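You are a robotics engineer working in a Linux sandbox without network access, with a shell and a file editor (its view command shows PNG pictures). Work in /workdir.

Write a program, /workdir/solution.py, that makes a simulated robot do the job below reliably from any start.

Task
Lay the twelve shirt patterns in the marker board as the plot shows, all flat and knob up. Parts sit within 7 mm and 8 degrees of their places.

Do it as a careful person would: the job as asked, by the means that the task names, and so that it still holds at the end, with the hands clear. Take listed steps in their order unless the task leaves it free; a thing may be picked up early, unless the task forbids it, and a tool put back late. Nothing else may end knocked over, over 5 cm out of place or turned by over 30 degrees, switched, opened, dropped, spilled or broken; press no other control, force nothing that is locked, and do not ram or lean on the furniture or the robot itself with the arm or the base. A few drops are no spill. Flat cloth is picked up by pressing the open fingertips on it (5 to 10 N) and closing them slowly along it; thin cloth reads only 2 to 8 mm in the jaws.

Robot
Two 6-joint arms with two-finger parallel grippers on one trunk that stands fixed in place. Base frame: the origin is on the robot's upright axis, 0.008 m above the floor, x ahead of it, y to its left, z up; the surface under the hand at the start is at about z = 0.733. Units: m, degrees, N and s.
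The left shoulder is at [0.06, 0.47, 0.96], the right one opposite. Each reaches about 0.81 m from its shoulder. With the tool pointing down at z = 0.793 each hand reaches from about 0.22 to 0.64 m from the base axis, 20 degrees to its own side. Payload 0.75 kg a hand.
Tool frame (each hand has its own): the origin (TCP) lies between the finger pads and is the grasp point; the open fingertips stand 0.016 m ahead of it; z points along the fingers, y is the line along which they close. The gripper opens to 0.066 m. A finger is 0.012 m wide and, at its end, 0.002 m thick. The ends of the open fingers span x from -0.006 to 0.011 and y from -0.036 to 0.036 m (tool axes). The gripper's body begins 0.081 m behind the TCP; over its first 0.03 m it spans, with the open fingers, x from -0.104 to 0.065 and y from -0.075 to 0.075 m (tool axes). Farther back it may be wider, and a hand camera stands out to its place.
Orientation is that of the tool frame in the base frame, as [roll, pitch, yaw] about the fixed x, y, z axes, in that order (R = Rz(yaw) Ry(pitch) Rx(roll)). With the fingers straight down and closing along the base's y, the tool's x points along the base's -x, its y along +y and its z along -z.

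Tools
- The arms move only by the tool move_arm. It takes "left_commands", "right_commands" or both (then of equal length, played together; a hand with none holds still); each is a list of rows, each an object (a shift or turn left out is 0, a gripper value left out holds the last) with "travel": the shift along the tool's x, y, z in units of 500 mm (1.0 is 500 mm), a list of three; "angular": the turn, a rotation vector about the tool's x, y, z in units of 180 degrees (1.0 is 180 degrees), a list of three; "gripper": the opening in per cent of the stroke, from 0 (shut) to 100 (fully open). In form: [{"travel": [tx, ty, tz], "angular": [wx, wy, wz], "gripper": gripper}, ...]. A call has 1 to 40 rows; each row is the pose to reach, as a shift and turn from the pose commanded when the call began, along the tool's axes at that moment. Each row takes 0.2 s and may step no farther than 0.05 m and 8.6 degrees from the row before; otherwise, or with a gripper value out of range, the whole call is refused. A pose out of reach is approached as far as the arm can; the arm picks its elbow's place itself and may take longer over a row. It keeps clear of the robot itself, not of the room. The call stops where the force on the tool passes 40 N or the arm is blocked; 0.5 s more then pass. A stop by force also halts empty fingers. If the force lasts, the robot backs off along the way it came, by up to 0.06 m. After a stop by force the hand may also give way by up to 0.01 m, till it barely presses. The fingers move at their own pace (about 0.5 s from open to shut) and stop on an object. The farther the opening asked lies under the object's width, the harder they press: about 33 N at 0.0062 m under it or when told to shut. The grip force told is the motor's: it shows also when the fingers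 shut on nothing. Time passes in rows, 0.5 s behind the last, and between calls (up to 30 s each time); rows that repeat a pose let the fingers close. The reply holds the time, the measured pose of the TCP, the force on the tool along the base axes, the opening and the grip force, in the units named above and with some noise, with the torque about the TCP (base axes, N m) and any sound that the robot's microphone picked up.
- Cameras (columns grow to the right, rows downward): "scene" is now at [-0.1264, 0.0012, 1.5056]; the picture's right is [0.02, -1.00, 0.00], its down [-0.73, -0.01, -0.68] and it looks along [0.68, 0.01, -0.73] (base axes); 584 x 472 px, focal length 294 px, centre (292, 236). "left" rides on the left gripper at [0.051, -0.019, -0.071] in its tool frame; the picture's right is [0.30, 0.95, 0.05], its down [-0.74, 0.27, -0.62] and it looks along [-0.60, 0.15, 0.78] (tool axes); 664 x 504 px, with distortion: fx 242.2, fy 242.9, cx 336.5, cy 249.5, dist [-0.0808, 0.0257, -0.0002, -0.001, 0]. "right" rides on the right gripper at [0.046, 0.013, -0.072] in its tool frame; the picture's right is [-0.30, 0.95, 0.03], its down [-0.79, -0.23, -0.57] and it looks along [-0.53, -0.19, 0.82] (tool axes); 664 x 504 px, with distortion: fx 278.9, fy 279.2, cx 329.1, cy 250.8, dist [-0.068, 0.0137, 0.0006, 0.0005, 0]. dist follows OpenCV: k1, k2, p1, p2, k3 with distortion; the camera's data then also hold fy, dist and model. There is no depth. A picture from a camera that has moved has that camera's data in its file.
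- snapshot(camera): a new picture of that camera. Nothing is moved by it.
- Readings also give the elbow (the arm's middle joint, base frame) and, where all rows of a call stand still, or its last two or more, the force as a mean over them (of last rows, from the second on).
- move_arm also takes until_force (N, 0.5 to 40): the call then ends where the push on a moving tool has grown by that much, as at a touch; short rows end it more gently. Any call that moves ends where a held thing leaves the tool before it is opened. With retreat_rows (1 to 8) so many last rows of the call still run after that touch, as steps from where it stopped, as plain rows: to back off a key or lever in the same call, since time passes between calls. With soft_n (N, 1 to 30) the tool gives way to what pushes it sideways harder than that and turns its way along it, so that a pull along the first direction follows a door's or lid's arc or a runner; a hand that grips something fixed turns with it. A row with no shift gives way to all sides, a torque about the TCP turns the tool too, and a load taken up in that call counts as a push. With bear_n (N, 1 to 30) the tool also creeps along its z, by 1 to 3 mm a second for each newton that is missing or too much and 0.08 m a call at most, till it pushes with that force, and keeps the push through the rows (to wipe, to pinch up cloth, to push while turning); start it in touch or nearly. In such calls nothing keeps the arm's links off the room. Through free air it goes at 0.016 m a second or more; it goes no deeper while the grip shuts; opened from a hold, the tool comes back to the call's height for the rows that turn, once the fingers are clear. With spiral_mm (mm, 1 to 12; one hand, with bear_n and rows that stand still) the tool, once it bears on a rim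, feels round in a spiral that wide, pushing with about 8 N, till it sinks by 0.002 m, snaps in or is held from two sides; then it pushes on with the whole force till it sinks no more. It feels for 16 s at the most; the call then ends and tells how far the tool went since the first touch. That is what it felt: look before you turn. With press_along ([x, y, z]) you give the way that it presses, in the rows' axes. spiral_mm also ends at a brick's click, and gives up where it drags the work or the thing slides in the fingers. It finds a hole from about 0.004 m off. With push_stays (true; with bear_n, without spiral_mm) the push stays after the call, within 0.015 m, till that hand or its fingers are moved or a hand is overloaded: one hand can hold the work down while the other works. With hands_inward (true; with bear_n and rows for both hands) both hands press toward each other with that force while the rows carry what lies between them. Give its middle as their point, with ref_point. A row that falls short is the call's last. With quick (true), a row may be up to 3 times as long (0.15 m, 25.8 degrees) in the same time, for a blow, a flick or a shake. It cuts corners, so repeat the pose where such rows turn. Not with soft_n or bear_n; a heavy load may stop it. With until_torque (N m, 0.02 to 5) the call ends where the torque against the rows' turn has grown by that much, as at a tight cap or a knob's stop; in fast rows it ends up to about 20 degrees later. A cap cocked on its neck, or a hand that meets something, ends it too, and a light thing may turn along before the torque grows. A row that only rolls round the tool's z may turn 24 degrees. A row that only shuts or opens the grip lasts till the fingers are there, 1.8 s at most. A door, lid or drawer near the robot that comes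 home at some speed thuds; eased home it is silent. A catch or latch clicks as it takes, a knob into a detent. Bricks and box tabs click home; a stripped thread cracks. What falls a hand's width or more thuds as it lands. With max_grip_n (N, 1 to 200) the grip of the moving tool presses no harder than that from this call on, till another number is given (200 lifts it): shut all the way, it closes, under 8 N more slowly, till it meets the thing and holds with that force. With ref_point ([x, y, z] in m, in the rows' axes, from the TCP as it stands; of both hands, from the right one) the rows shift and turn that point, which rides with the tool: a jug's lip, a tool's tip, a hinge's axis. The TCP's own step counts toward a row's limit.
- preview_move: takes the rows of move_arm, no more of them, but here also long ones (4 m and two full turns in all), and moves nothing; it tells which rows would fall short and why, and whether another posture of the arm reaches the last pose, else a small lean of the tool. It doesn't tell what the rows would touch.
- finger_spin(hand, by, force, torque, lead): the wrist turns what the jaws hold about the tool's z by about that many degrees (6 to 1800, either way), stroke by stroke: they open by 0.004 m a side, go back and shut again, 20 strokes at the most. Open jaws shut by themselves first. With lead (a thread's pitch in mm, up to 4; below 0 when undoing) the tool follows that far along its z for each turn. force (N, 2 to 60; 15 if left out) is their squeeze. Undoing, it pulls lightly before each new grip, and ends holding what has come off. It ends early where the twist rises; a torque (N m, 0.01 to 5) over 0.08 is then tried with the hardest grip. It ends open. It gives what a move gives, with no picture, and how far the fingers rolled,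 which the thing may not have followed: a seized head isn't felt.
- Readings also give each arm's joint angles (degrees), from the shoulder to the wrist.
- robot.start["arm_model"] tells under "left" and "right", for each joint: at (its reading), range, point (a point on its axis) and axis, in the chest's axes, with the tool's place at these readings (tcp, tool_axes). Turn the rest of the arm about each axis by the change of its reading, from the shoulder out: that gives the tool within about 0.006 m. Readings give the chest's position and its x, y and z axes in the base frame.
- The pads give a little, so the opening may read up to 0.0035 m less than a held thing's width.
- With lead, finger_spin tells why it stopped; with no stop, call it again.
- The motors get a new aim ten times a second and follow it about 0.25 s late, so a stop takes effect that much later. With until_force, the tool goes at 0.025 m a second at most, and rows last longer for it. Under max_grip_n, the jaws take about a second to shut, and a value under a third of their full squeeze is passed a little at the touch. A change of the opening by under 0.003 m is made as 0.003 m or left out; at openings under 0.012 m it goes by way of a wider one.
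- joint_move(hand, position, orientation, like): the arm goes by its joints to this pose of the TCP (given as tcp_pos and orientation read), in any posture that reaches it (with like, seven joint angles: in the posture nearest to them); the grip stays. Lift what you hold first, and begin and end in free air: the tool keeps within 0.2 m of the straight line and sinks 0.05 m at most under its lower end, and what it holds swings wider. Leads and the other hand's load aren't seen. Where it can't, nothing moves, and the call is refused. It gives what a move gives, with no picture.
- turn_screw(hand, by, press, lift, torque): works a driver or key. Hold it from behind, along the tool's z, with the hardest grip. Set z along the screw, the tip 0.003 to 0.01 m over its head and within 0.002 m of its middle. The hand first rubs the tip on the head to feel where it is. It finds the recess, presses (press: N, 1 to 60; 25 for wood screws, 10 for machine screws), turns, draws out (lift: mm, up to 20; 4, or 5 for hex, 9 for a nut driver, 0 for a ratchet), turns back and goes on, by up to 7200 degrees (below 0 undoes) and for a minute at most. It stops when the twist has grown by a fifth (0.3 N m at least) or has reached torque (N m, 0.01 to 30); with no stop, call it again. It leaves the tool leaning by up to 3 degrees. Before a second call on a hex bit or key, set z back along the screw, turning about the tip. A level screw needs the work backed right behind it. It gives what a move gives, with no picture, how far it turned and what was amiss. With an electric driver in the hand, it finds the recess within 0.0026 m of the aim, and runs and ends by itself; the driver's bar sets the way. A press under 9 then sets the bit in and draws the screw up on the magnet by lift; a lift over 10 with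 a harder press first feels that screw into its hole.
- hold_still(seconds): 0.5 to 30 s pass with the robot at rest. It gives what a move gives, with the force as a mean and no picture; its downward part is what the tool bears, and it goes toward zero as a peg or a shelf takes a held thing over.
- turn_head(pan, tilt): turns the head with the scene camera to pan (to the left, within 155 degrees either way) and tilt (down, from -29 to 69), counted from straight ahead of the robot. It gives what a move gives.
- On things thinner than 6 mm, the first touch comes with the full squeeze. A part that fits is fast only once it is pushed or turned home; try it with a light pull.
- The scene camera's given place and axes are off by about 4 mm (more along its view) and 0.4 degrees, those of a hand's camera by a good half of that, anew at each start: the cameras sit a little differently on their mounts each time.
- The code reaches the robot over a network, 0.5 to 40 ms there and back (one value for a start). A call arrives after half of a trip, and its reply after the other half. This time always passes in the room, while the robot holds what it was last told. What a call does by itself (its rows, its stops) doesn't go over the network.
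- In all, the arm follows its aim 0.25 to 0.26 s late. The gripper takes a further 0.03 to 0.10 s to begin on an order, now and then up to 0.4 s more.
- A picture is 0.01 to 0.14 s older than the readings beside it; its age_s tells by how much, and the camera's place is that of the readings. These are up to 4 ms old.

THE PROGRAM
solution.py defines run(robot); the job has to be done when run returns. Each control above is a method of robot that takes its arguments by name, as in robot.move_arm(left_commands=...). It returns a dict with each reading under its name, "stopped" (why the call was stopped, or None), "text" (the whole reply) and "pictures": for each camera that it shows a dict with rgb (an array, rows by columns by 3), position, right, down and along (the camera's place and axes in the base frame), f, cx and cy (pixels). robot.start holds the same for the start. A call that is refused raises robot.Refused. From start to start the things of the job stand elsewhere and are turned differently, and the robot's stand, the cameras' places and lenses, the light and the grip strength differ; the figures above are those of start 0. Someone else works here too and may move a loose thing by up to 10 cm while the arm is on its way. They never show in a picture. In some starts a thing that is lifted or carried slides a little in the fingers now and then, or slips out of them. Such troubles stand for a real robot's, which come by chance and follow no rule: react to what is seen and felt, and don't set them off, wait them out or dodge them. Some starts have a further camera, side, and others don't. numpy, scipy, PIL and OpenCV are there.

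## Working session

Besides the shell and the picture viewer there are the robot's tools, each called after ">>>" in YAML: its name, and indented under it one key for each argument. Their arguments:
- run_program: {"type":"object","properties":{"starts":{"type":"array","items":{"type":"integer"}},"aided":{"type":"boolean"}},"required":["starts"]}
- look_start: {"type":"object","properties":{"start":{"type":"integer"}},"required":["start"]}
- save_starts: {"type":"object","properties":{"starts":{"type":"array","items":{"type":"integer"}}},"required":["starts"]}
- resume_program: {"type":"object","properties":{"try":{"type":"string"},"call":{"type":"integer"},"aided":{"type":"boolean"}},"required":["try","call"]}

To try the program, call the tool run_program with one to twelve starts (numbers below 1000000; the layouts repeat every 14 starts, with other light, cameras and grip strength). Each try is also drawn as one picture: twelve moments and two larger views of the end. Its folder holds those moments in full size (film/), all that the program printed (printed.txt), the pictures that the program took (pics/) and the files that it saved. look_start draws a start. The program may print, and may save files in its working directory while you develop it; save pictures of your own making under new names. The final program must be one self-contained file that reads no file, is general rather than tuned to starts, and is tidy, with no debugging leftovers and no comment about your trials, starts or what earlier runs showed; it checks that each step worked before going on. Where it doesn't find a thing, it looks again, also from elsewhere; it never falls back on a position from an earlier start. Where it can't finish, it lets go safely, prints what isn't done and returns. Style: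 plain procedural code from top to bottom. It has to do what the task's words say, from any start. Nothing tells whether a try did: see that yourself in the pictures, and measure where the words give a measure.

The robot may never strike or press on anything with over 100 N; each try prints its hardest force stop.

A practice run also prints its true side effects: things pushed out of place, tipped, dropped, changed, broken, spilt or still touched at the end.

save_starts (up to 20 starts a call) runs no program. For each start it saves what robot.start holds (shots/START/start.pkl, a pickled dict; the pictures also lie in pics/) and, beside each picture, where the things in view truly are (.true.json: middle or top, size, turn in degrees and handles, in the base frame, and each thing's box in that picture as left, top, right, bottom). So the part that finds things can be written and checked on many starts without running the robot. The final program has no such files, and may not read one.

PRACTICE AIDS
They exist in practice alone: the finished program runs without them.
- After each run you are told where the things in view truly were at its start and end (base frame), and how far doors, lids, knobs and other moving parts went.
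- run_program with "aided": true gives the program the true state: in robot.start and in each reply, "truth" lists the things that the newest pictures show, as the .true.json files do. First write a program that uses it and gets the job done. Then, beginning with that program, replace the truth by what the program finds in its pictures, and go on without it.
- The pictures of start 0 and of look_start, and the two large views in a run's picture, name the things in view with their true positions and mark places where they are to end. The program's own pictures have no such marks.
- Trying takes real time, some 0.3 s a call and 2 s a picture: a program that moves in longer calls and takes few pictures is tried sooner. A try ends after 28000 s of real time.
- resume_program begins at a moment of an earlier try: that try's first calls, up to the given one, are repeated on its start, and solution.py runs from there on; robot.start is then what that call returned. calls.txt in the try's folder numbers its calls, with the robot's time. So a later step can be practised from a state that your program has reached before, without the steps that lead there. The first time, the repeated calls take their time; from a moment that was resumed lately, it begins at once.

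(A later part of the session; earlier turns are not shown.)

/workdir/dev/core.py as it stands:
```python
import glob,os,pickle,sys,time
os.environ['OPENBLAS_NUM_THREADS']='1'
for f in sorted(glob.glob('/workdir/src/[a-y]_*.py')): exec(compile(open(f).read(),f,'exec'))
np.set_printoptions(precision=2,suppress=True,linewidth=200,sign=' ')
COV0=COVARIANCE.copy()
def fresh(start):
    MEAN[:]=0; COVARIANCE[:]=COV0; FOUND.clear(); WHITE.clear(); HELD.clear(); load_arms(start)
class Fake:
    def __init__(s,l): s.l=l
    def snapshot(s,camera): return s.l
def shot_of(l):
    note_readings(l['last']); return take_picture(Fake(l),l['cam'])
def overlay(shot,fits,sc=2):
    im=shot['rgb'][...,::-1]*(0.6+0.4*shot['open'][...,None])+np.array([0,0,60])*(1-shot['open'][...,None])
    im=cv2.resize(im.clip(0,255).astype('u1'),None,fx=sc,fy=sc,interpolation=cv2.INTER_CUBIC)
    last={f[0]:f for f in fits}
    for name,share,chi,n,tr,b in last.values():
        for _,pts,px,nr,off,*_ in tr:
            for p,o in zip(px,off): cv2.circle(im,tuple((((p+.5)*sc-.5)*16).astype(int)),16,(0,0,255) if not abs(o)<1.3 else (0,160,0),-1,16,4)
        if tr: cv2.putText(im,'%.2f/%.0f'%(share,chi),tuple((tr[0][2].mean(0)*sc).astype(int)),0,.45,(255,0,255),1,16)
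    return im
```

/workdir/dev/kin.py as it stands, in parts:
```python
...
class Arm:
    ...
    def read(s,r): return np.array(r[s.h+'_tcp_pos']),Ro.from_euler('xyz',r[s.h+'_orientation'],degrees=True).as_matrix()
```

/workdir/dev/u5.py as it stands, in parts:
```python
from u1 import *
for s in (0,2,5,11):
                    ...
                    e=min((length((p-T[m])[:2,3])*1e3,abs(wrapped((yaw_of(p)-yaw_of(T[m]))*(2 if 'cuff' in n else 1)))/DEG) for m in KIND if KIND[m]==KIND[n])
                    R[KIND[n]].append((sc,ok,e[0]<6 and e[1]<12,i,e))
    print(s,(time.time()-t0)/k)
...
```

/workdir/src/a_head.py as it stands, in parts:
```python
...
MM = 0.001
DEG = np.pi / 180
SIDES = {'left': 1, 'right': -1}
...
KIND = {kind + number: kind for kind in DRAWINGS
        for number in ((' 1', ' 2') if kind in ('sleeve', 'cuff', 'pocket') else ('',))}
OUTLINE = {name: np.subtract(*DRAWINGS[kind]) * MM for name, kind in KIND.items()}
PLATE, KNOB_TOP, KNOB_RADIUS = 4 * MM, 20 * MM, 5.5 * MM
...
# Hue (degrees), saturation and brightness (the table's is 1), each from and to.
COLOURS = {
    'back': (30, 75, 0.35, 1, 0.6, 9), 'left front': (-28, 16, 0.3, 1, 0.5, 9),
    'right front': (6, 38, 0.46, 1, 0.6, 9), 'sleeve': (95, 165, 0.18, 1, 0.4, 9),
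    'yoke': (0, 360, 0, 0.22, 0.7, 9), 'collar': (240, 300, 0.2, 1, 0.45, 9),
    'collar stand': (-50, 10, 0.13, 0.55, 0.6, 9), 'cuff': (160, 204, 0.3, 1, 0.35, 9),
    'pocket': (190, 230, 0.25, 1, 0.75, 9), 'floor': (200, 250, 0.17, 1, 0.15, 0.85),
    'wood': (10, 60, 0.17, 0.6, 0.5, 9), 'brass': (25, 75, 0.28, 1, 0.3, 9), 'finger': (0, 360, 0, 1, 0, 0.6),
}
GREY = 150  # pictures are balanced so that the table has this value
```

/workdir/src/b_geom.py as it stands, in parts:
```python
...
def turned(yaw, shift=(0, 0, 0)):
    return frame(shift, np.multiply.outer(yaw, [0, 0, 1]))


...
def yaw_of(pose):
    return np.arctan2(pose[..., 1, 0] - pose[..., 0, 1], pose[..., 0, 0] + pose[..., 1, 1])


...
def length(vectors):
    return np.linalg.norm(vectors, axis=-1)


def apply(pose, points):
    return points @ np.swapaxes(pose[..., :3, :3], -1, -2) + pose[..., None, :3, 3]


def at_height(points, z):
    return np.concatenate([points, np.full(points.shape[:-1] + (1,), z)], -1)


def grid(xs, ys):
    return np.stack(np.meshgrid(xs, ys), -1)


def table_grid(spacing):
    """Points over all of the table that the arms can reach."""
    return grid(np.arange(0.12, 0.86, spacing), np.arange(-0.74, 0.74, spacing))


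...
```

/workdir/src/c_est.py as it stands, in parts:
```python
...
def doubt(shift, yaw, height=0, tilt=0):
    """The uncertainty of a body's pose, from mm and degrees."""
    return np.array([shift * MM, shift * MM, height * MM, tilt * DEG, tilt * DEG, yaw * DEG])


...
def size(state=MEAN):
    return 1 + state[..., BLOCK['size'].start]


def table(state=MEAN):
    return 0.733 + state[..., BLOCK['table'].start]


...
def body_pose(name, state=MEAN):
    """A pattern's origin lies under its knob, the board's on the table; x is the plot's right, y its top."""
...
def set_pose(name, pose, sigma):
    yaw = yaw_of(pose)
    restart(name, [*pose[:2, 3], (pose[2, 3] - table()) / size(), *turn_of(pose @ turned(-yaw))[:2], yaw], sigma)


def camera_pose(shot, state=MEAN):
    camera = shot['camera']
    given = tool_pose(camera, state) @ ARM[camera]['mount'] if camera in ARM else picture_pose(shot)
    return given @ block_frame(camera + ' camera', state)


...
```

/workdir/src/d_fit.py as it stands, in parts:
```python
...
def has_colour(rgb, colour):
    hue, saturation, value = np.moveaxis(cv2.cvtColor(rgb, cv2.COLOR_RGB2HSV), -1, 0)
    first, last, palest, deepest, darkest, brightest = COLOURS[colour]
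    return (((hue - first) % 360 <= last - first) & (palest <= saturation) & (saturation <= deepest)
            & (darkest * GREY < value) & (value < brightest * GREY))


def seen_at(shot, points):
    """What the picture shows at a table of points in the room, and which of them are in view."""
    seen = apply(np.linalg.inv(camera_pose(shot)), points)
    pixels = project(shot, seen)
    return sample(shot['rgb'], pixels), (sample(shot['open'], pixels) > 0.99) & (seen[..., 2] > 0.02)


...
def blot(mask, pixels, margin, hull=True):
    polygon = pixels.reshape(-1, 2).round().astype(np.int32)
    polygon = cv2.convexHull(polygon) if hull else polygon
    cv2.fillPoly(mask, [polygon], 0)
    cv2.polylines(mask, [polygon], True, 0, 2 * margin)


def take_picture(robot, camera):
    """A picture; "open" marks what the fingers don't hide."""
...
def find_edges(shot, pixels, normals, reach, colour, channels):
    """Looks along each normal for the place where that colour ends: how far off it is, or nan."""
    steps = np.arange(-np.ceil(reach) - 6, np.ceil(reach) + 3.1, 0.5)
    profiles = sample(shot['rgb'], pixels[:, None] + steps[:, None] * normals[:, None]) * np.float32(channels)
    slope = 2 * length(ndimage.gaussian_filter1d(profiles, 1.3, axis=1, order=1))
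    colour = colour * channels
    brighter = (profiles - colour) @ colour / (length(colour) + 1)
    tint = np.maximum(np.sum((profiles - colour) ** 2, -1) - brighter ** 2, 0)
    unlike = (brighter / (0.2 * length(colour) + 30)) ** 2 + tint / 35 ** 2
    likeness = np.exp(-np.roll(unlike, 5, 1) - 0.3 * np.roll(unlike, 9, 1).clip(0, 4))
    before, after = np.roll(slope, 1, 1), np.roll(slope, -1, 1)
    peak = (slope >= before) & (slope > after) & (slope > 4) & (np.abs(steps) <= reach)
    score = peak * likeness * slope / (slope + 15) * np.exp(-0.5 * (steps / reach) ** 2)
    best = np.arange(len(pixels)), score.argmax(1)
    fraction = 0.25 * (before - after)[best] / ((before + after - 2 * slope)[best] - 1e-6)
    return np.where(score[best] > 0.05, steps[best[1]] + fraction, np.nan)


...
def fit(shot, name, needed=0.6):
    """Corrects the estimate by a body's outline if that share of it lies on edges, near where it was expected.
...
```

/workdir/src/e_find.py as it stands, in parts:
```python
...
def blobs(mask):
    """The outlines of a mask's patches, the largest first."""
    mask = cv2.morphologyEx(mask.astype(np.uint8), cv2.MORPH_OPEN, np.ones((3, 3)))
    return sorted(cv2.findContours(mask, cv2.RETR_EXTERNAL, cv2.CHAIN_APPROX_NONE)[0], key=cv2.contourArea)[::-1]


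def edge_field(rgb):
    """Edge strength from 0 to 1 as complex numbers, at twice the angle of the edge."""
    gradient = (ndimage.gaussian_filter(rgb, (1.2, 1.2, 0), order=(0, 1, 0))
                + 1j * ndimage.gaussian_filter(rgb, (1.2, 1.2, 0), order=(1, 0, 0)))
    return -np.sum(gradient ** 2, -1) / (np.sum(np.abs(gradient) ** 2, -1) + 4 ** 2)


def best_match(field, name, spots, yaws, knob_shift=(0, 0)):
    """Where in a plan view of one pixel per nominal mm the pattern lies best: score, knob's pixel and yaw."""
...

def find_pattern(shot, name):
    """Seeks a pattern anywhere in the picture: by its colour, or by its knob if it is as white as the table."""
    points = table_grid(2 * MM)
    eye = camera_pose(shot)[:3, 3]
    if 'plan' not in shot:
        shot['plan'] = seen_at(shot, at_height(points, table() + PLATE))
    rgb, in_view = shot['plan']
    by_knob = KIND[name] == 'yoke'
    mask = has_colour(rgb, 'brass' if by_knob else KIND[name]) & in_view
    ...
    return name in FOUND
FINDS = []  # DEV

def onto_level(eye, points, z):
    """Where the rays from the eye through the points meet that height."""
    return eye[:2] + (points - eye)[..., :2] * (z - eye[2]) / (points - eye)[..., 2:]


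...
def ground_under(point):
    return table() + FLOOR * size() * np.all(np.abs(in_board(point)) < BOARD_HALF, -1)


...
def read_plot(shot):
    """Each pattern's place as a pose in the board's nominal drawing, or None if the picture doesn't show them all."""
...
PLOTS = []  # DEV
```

View /workdir/dev/a.png

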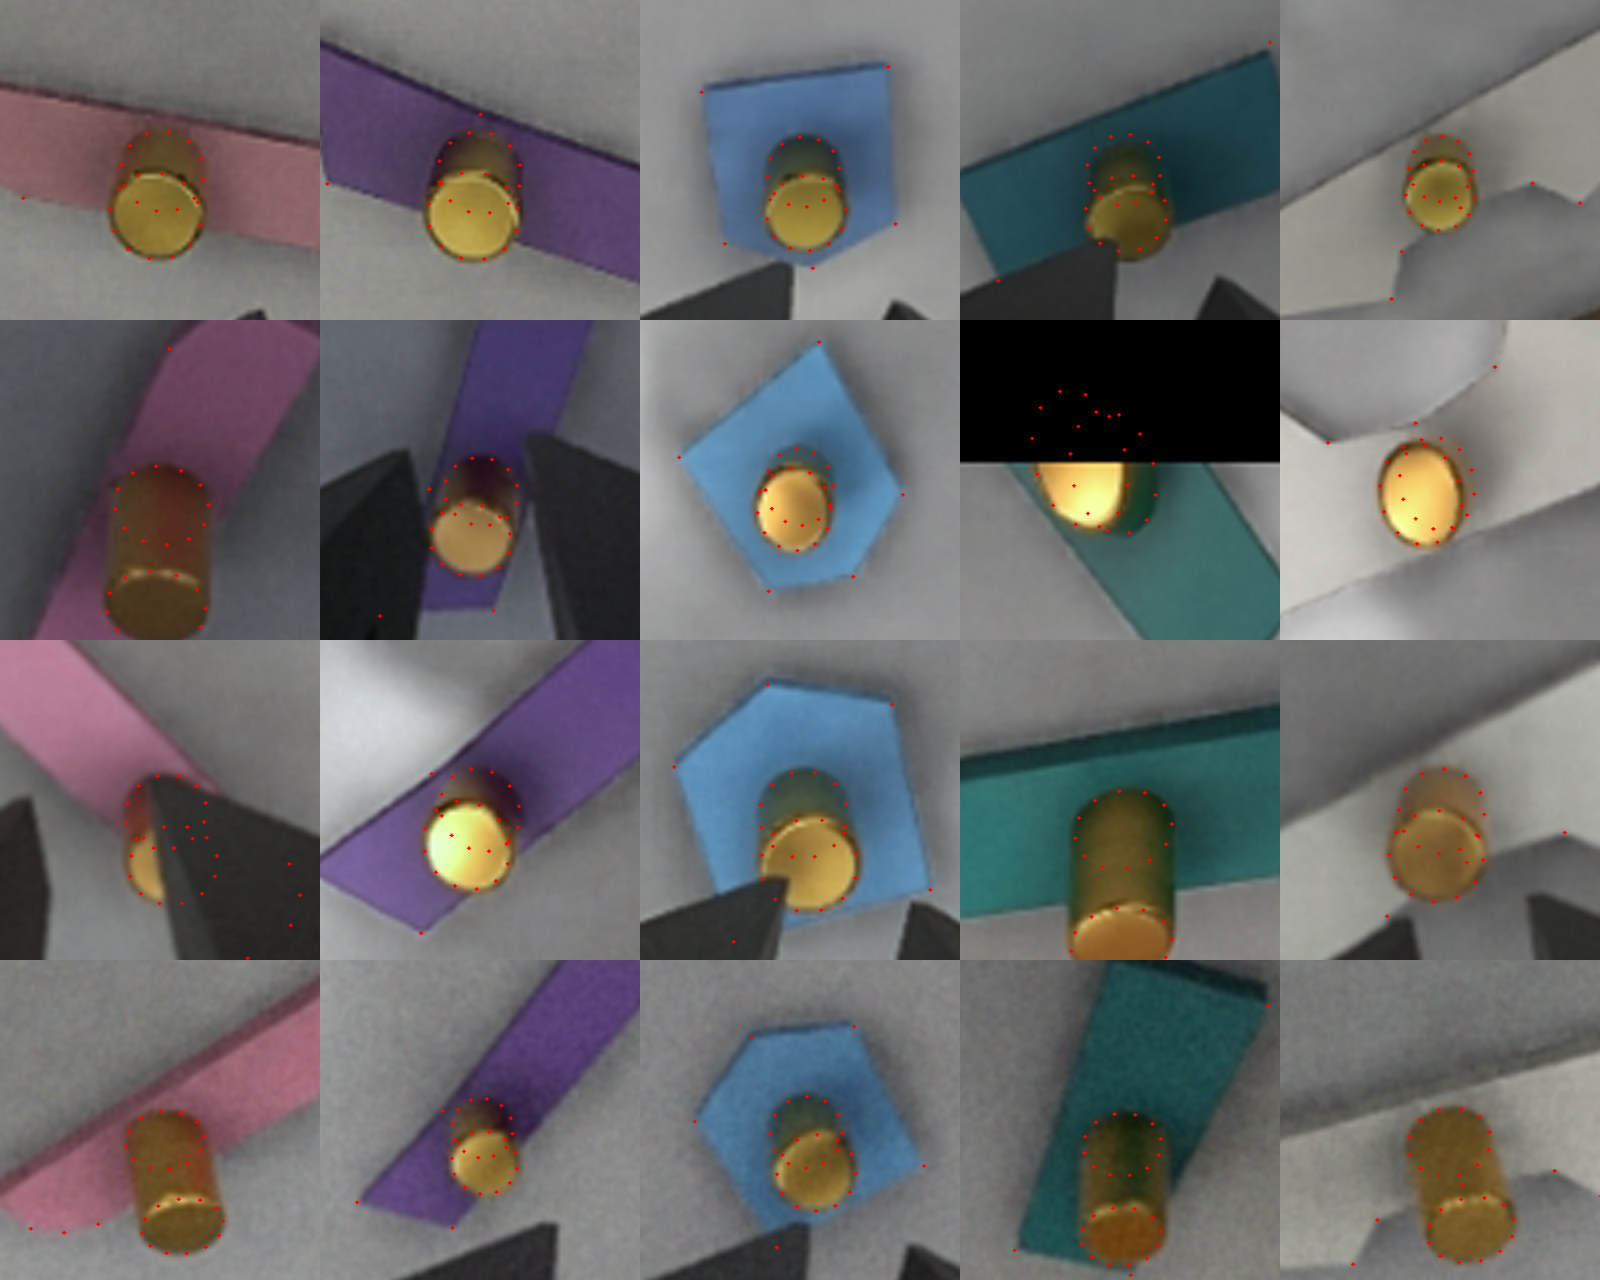

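```bash
cd /workdir/src && python3 - <<'E'
s=open('e_find.py').read()
a=s.index("def find_pattern("); b=s.index("FINDS = []")
s=s[:a]+'''def match_near(shot, name, patch):
    """The pattern's best pose with its knob close to a patch of points, and how well it matches there."""
    eye, step = camera_pose(shot)[:3, 3], MM * size()
    ground = ground_under(patch.mean(0))
    patch = onto_level(eye, patch, ground + (0.7 * KNOB_TOP if KIND[name] == 'yoke' else PLATE))
    middle = patch.mean(0)
    window = middle + step * grid(np.arange(-135, 136), np.arange(-135, 136))
    rgb, in_view = seen_at(shot, at_height(window, ground + PLATE))
    field = edge_field(rgb) * in_view
    knob_shift = (onto_level(eye, np.r_[middle, ground + KNOB_TOP * size()], ground + PLATE) - middle) / step
    hull = cv2.convexHull(np.float32((patch - window[0, 0]) / step))
    spots = np.array([(x, y) for x in range(87, 184, 2) for y in range(87, 184, 2)
                      if cv2.pointPolygonTest(hull, (x, y), True) > -10])
    _, spot, yaw = best_match(field, name, spots, np.arange(0, 360, 3) * DEG, knob_shift)
    span = np.arange(-2, 2.1, 0.5)
    score, spot, yaw = best_match(field, name, spot + grid(span, span), yaw + span * DEG, knob_shift)
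    return score, turned(yaw, [*(window[0, 0] + spot * step), ground])


def find_pattern(shot, name):
    """Seeks a pattern anywhere in the picture: by its colour, or by its knob if it is as white as the table."""
    points, level, eye = table_grid(2 * MM), table() + PLATE, camera_pose(shot)[:3, 3]
    if 'plan' not in shot:
        shot['plan'] = seen_at(shot, at_height(points, level))
    rgb, in_view = shot['plan']
    by_knob = KIND[name] == 'yoke'
    mask = has_colour(rgb, 'brass' if by_knob else KIND[name]) & in_view
    mask = (mask & (length(points - eye[:2]) < 1.7 * (eye[2] - level))).astype(np.uint8)
    for other in FOUND - {name}:
        if by_knob or KIND[other] == KIND[name]:
            rim = onto_level(eye, apply(body_pose(other), size() * at_height(OUTLINE[other], PLATE)), level)
            blot(mask, (rim - points[0, 0]) / (2 * MM), 1, hull=False)
    area = 180 if by_knob else cv2.contourArea(np.float32(OUTLINE[name] / MM))
    matches = [match_near(shot, name, at_height(points[0, 0] + 2 * MM * blob[:, 0], level))
               for blob in blobs(mask) if (0.08 if by_knob else 0.2) < 4 * cv2.contourArea(blob) / area < 2.5]
    score, pose = max(matches, key=lambda match: match[0], default=(0, None))
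    FINDS.append((name, score, pose))  # DEV
    FOUND.discard(name)
    if score > 0.48:
        set_pose(name, pose, doubt(3, 5))
        if fit(shot, name, 0.72):
            FOUND.add(name)
    return name in FOUND
'''+s[b:]
open('e_find.py','w').write(s)
s=open('d_fit.py').read().replace("0.2 * length(colour) + 30","0.2 * length(colour) + 18")
open('d_fit.py','w').write(s)
s=open('a_head.py').read()
a=s.index("COLOURS = {"); b=s.index("GREY =")
s=s[:a]+'''COLOURS = {
    'back': (30, 75, 0.35, 1, 0.4, 9), 'left front': (-30, 16, 0.3, 1, 0.3, 9),
    'right front': (4, 38, 0.46, 1, 0.4, 9), 'sleeve': (95, 168, 0.18, 1, 0.25, 9),
    'yoke': (0, 360, 0, 0.22, 0.5, 9), 'collar': (240, 300, 0.2, 1, 0.3, 9),
    'collar stand': (-55, 12, 0.13, 0.58, 0.35, 9), 'cuff': (158, 206, 0.3, 1, 0.22, 9),
    'pocket': (190, 230, 0.25, 1, 0.55, 9), 'floor': (200, 250, 0.17, 1, 0.15, 0.85),
    'wood': (10, 60, 0.17, 0.6, 0.4, 9), 'brass': (22, 75, 0.28, 1, 0.25, 9), 'finger': (0, 360, 0, 1, 0, 0.6),
}
'''+s[b:]
open('a_head.py','w').write(s)
E
cd ../dev; sed -i 's/e\[0\]<6 and/e[0]<14 and/; s/^from u1 import \*/from core import */' u5.py; python3 u5.py
cat > u7.py <<'E'
from core import *
for run,s in (('005',0),('005',3),('006',0),('006',2),('006',5),('006',11)):
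    L=pickle.load(open(f'../runs/{run}_start{s}/log.pkl','rb')); st=pickle.load(open(f'../shots/{s}/start.pkl','rb')); fresh(st); S=[l for l in L if 'cam' in l]
    for h in SIDES: fit(take_picture(Fake(st),h),h)
    for i,l in enumerate(S):
        if 'plot' in l['tag'] or l['cam']=='scene' or (s==2 and i==8):
            FINDS.clear(); t0=time.time(); P=read_plot(shot_of(l)); print(s,l['cam'],'%.1f'%(time.time()-t0),' '.join('%d'%(f[1]*100) for f in FINDS), '' if P is None else ' '.join('%.1f,%.1f,%d'%(*p[:2,3]*1e3,round(yaw_of(p)/DEG/90)) for p in P.values()))
cv2.imwrite('a.png',np.hstack([p[::-1,:,::-1] for p in PLOTS[:6]]).clip(0,255).astype('u1'))
E
python3 u7.py
```

```text
board True plot [ 0.68  0.35  0.68  0.05]
0 1.3365489403406778
back          good 65 70 74 84 87 88 | wrong 
left front    good 49 61x 81 96 | wrong 
right front   good 29x 30x 39x 50 56 63 83 83 88 88 | wrong 56
sleeve        good 32x 37x 39x 39x 48 49 59 65 69 72 75 83 85 86 87 90 91 | wrong 
yoke          good 35x 48 59 79 | wrong 30 32 37 37 39 40 41 41 42 46 47 49 49 50 59
collar        good 59 62 73 81 82 87 | wrong 37
collar stand  good 35x 53 58 60 68 72 75 | wrong 
cuff          good 44x 44x 64 66 75 75 80 84 85 85 87 88 90 | wrong 36
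pocket        good 52 59 60 64 66 67 73 73 78 79 80 81 82 | wrong 30 34 39 41 41 42 42 45 45 46 46 63 63
board True plot [ 0.65  0.21  0.71 -0.06]
2 1.250556715329488
back          good 44x 62 70 84 88 | wrong 30 35
left front    good 29x 65 83 90 93 | wrong 37 46 52 55 59
right front   good 45x 70 73 74 80 93 | wrong 
sleeve        good 34x 34x 54 56 62 70 71 72 73 78 91 92 92 93 94 | wrong 34
yoke          good 39x 41x 80 84 84 86 | wrong 32 32 32 34 39 40 45 46 48 49 50 50 52 53 54 56!!(34 496 115) 57 57
collar        good 43x 51 52 65x 69 71 77 79 | wrong 
collar stand  good 49x 56x 64 | wrong 35 43 51
cuff          good 43x 43x 59x 59x 67 68 75 84 | wrong 38 38
pocket        good 35x 35x 53 54x 57 66x 66x 68 72 74 83 86 87 | wrong 47 47
board True plot [ 0.67  0.13  0.71 -0.13]
5 1.0479341783831198
back          good 38x 55 56 62 64 69 73 89 | wrong 
left front    good 27x 41x 44x 66 80 81 82 84 92 94 | wrong 
right front   good 39x 67 69 72 72 76 87 | wrong 
sleeve        good 64 69 78 81 82 82 91 91 | wrong 30
yoke          good 64 71 76 84 85 92 | wrong 31 35 39 40 43 44 47 47 47 48 53
collar        good 51 52 68 71 77 | wrong 35
collar stand  good 42x 44x 51 73 76 78 80 82 | wrong 
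cuff          good 39x 39x 49 68 68 70 70 71 77 77 78 | wrong 34 34 42
pocket        good 53 61x 61x 65 65 66 70 78 83 85 85 87 88 | wrong 
board True plot [ 0.76  0.3   0.74  0.02]
11 1.233067668717483
back          good 38x 50 52 52 59 62 65 70 75 86 | wrong 30 32 33
left front    good 41x 62 63 76 79 84 86 | wrong 
right front   good 27x 79 86 86 88 | wrong 
sleeve        good 19x 31x 34x 51 57 58 62 64 67 75 77 80 83 92 94 94 | wrong 31 31 31 31
yoke          good 42x 62 65 70 72 74 81 82 | wrong 32 36 38 39 40 40 42 46 51 53 56 57
collar        good 38x 69 73 77x 83 85 | wrong 
collar stand  good 31x 46x 51 53 72 | wrong 33 34 37 41 52
cuff          good 46x 46x 46x 46x 51 62 64 64 66 72x 72x 74 76 78 81 81 81 | wrong 
pocket        good 54 56 57x 57x 59 60 60 63 74 75 79 79 | wrong 32 32
0 scene 0.6 85 71 78 72 70 78 73 79 68 72 81 80 -64.8,-64.5,0 -68.0,28.0,0 -60.0,95.0,2 77.5,-3.3,2 77.2,-84.2,0 60.0,50.8,0 42.2,80.0,0 80.0,97.5,0 39.0,117.8,0 92.5,117.0,0 126.0,85.5,0 125.5,50.5,0
0 left 0.2  
0 left 0.3 42 
0 left 0.4 53 64 41 
0 left 0.3 39 
0 left 0.2  
0 left 0.3 38 
0 left 0.2  
0 left 0.5 68 55 56 74 64 84 60 63 46 
0 left 0.3 35 
0 right 0.2  
0 right 0.2  
0 right 0.1  
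0 right 0.2  
0 right 0.3 26 
0 right 0.3 45 
0 right 0.2  
0 right 0.1  
0 right 0.2  
3 scene 0.6 82 71 69 73 68 81 69 73 70 70 78 72 -62.5,-62.8,0 -66.8,33.0,0 -57.5,98.8,2 79.0,-2.3,2 78.5,-84.2,0 63.0,54.5,0 44.2,82.8,0 82.0,99.8,0 40.2,120.2,0 93.8,119.0,0 126.0,86.5,0 125.8,51.8,-1
3 left 0.2 45 
3 left 0.3 54 48 
3 left 0.3 63 49 
3 left 0.3 52 48 
3 left 0.3 54 44 
3 left 0.4 58 51 47 
3 left 0.4 51 64 50 45 
3 left 0.3 33 
3 left 0.3 55 40 
3 right 0.3 53 40 
3 right 0.2  
3 right 0.2  
3 right 0.3 54 40 
3 right 0.3 35 
3 right 0.2  
3 right 0.2  
3 right 0.3 44 
3 right 0.2  
0 scene 0.5 85 71 78 72 70 78 73 79 68 72 81 80 -64.8,-64.5,0 -68.0,28.0,0 -60.0,95.0,2 77.5,-3.3,2 77.2,-84.2,0 60.0,50.8,0 42.2,80.0,0 80.0,97.5,0 39.0,117.8,0 92.5,117.0,0 126.0,85.5,0 125.5,50.5,0
2 scene 0.5 80 66 67 70 62 83 68 74 63 63 76 71 -63.5,-61.5,0 -66.2,32.5,0 -58.0,98.2,2 79.0,-1.0,2 78.5,-83.2,0 61.0,54.5,0 43.5,83.2,0 80.5,100.0,0 41.2,121.0,0 92.2,119.0,0 125.2,87.5,0 126.0,53.0,0
2 left 0.5 92 88 92 87 86 92 83 88 83 82 91 92 -64.8,-65.8,0 -68.0,26.8,0 -59.0,93.0,2 76.5,-83.5,0 77.0,-3.8,2 61.0,51.0,0 42.5,77.5,0 80.8,96.2,0 92.0,117.0,0 39.0,117.0,0 124.5,85.5,0 124.8,51.0,0
5 scene 0.6 77 71 65 77 72 82 75 80 65 58 82 74 -63.2,-63.8,0 -67.0,34.0,0 -56.2,102.5,2 79.8,-1.2,2 79.0,-84.0,0 61.8,54.8,0 45.0,84.0,0 80.5,100.5,0 92.5,120.8,0 41.8,120.5,0 126.0,88.8,0 126.5,53.0,0
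11 scene 0.6 82 62 67 70 66 73 64 72 63 64 72 68 -63.8,-62.5,0 -66.8,33.0,0 -56.2,98.2,2 79.0,-2.3,2 78.2,-83.5,0 61.8,52.8,0 44.8,82.0,0 81.8,99.5,0 41.0,120.0,0 93.8,119.0,0 126.0,86.5,0 127.2,53.0,0
```

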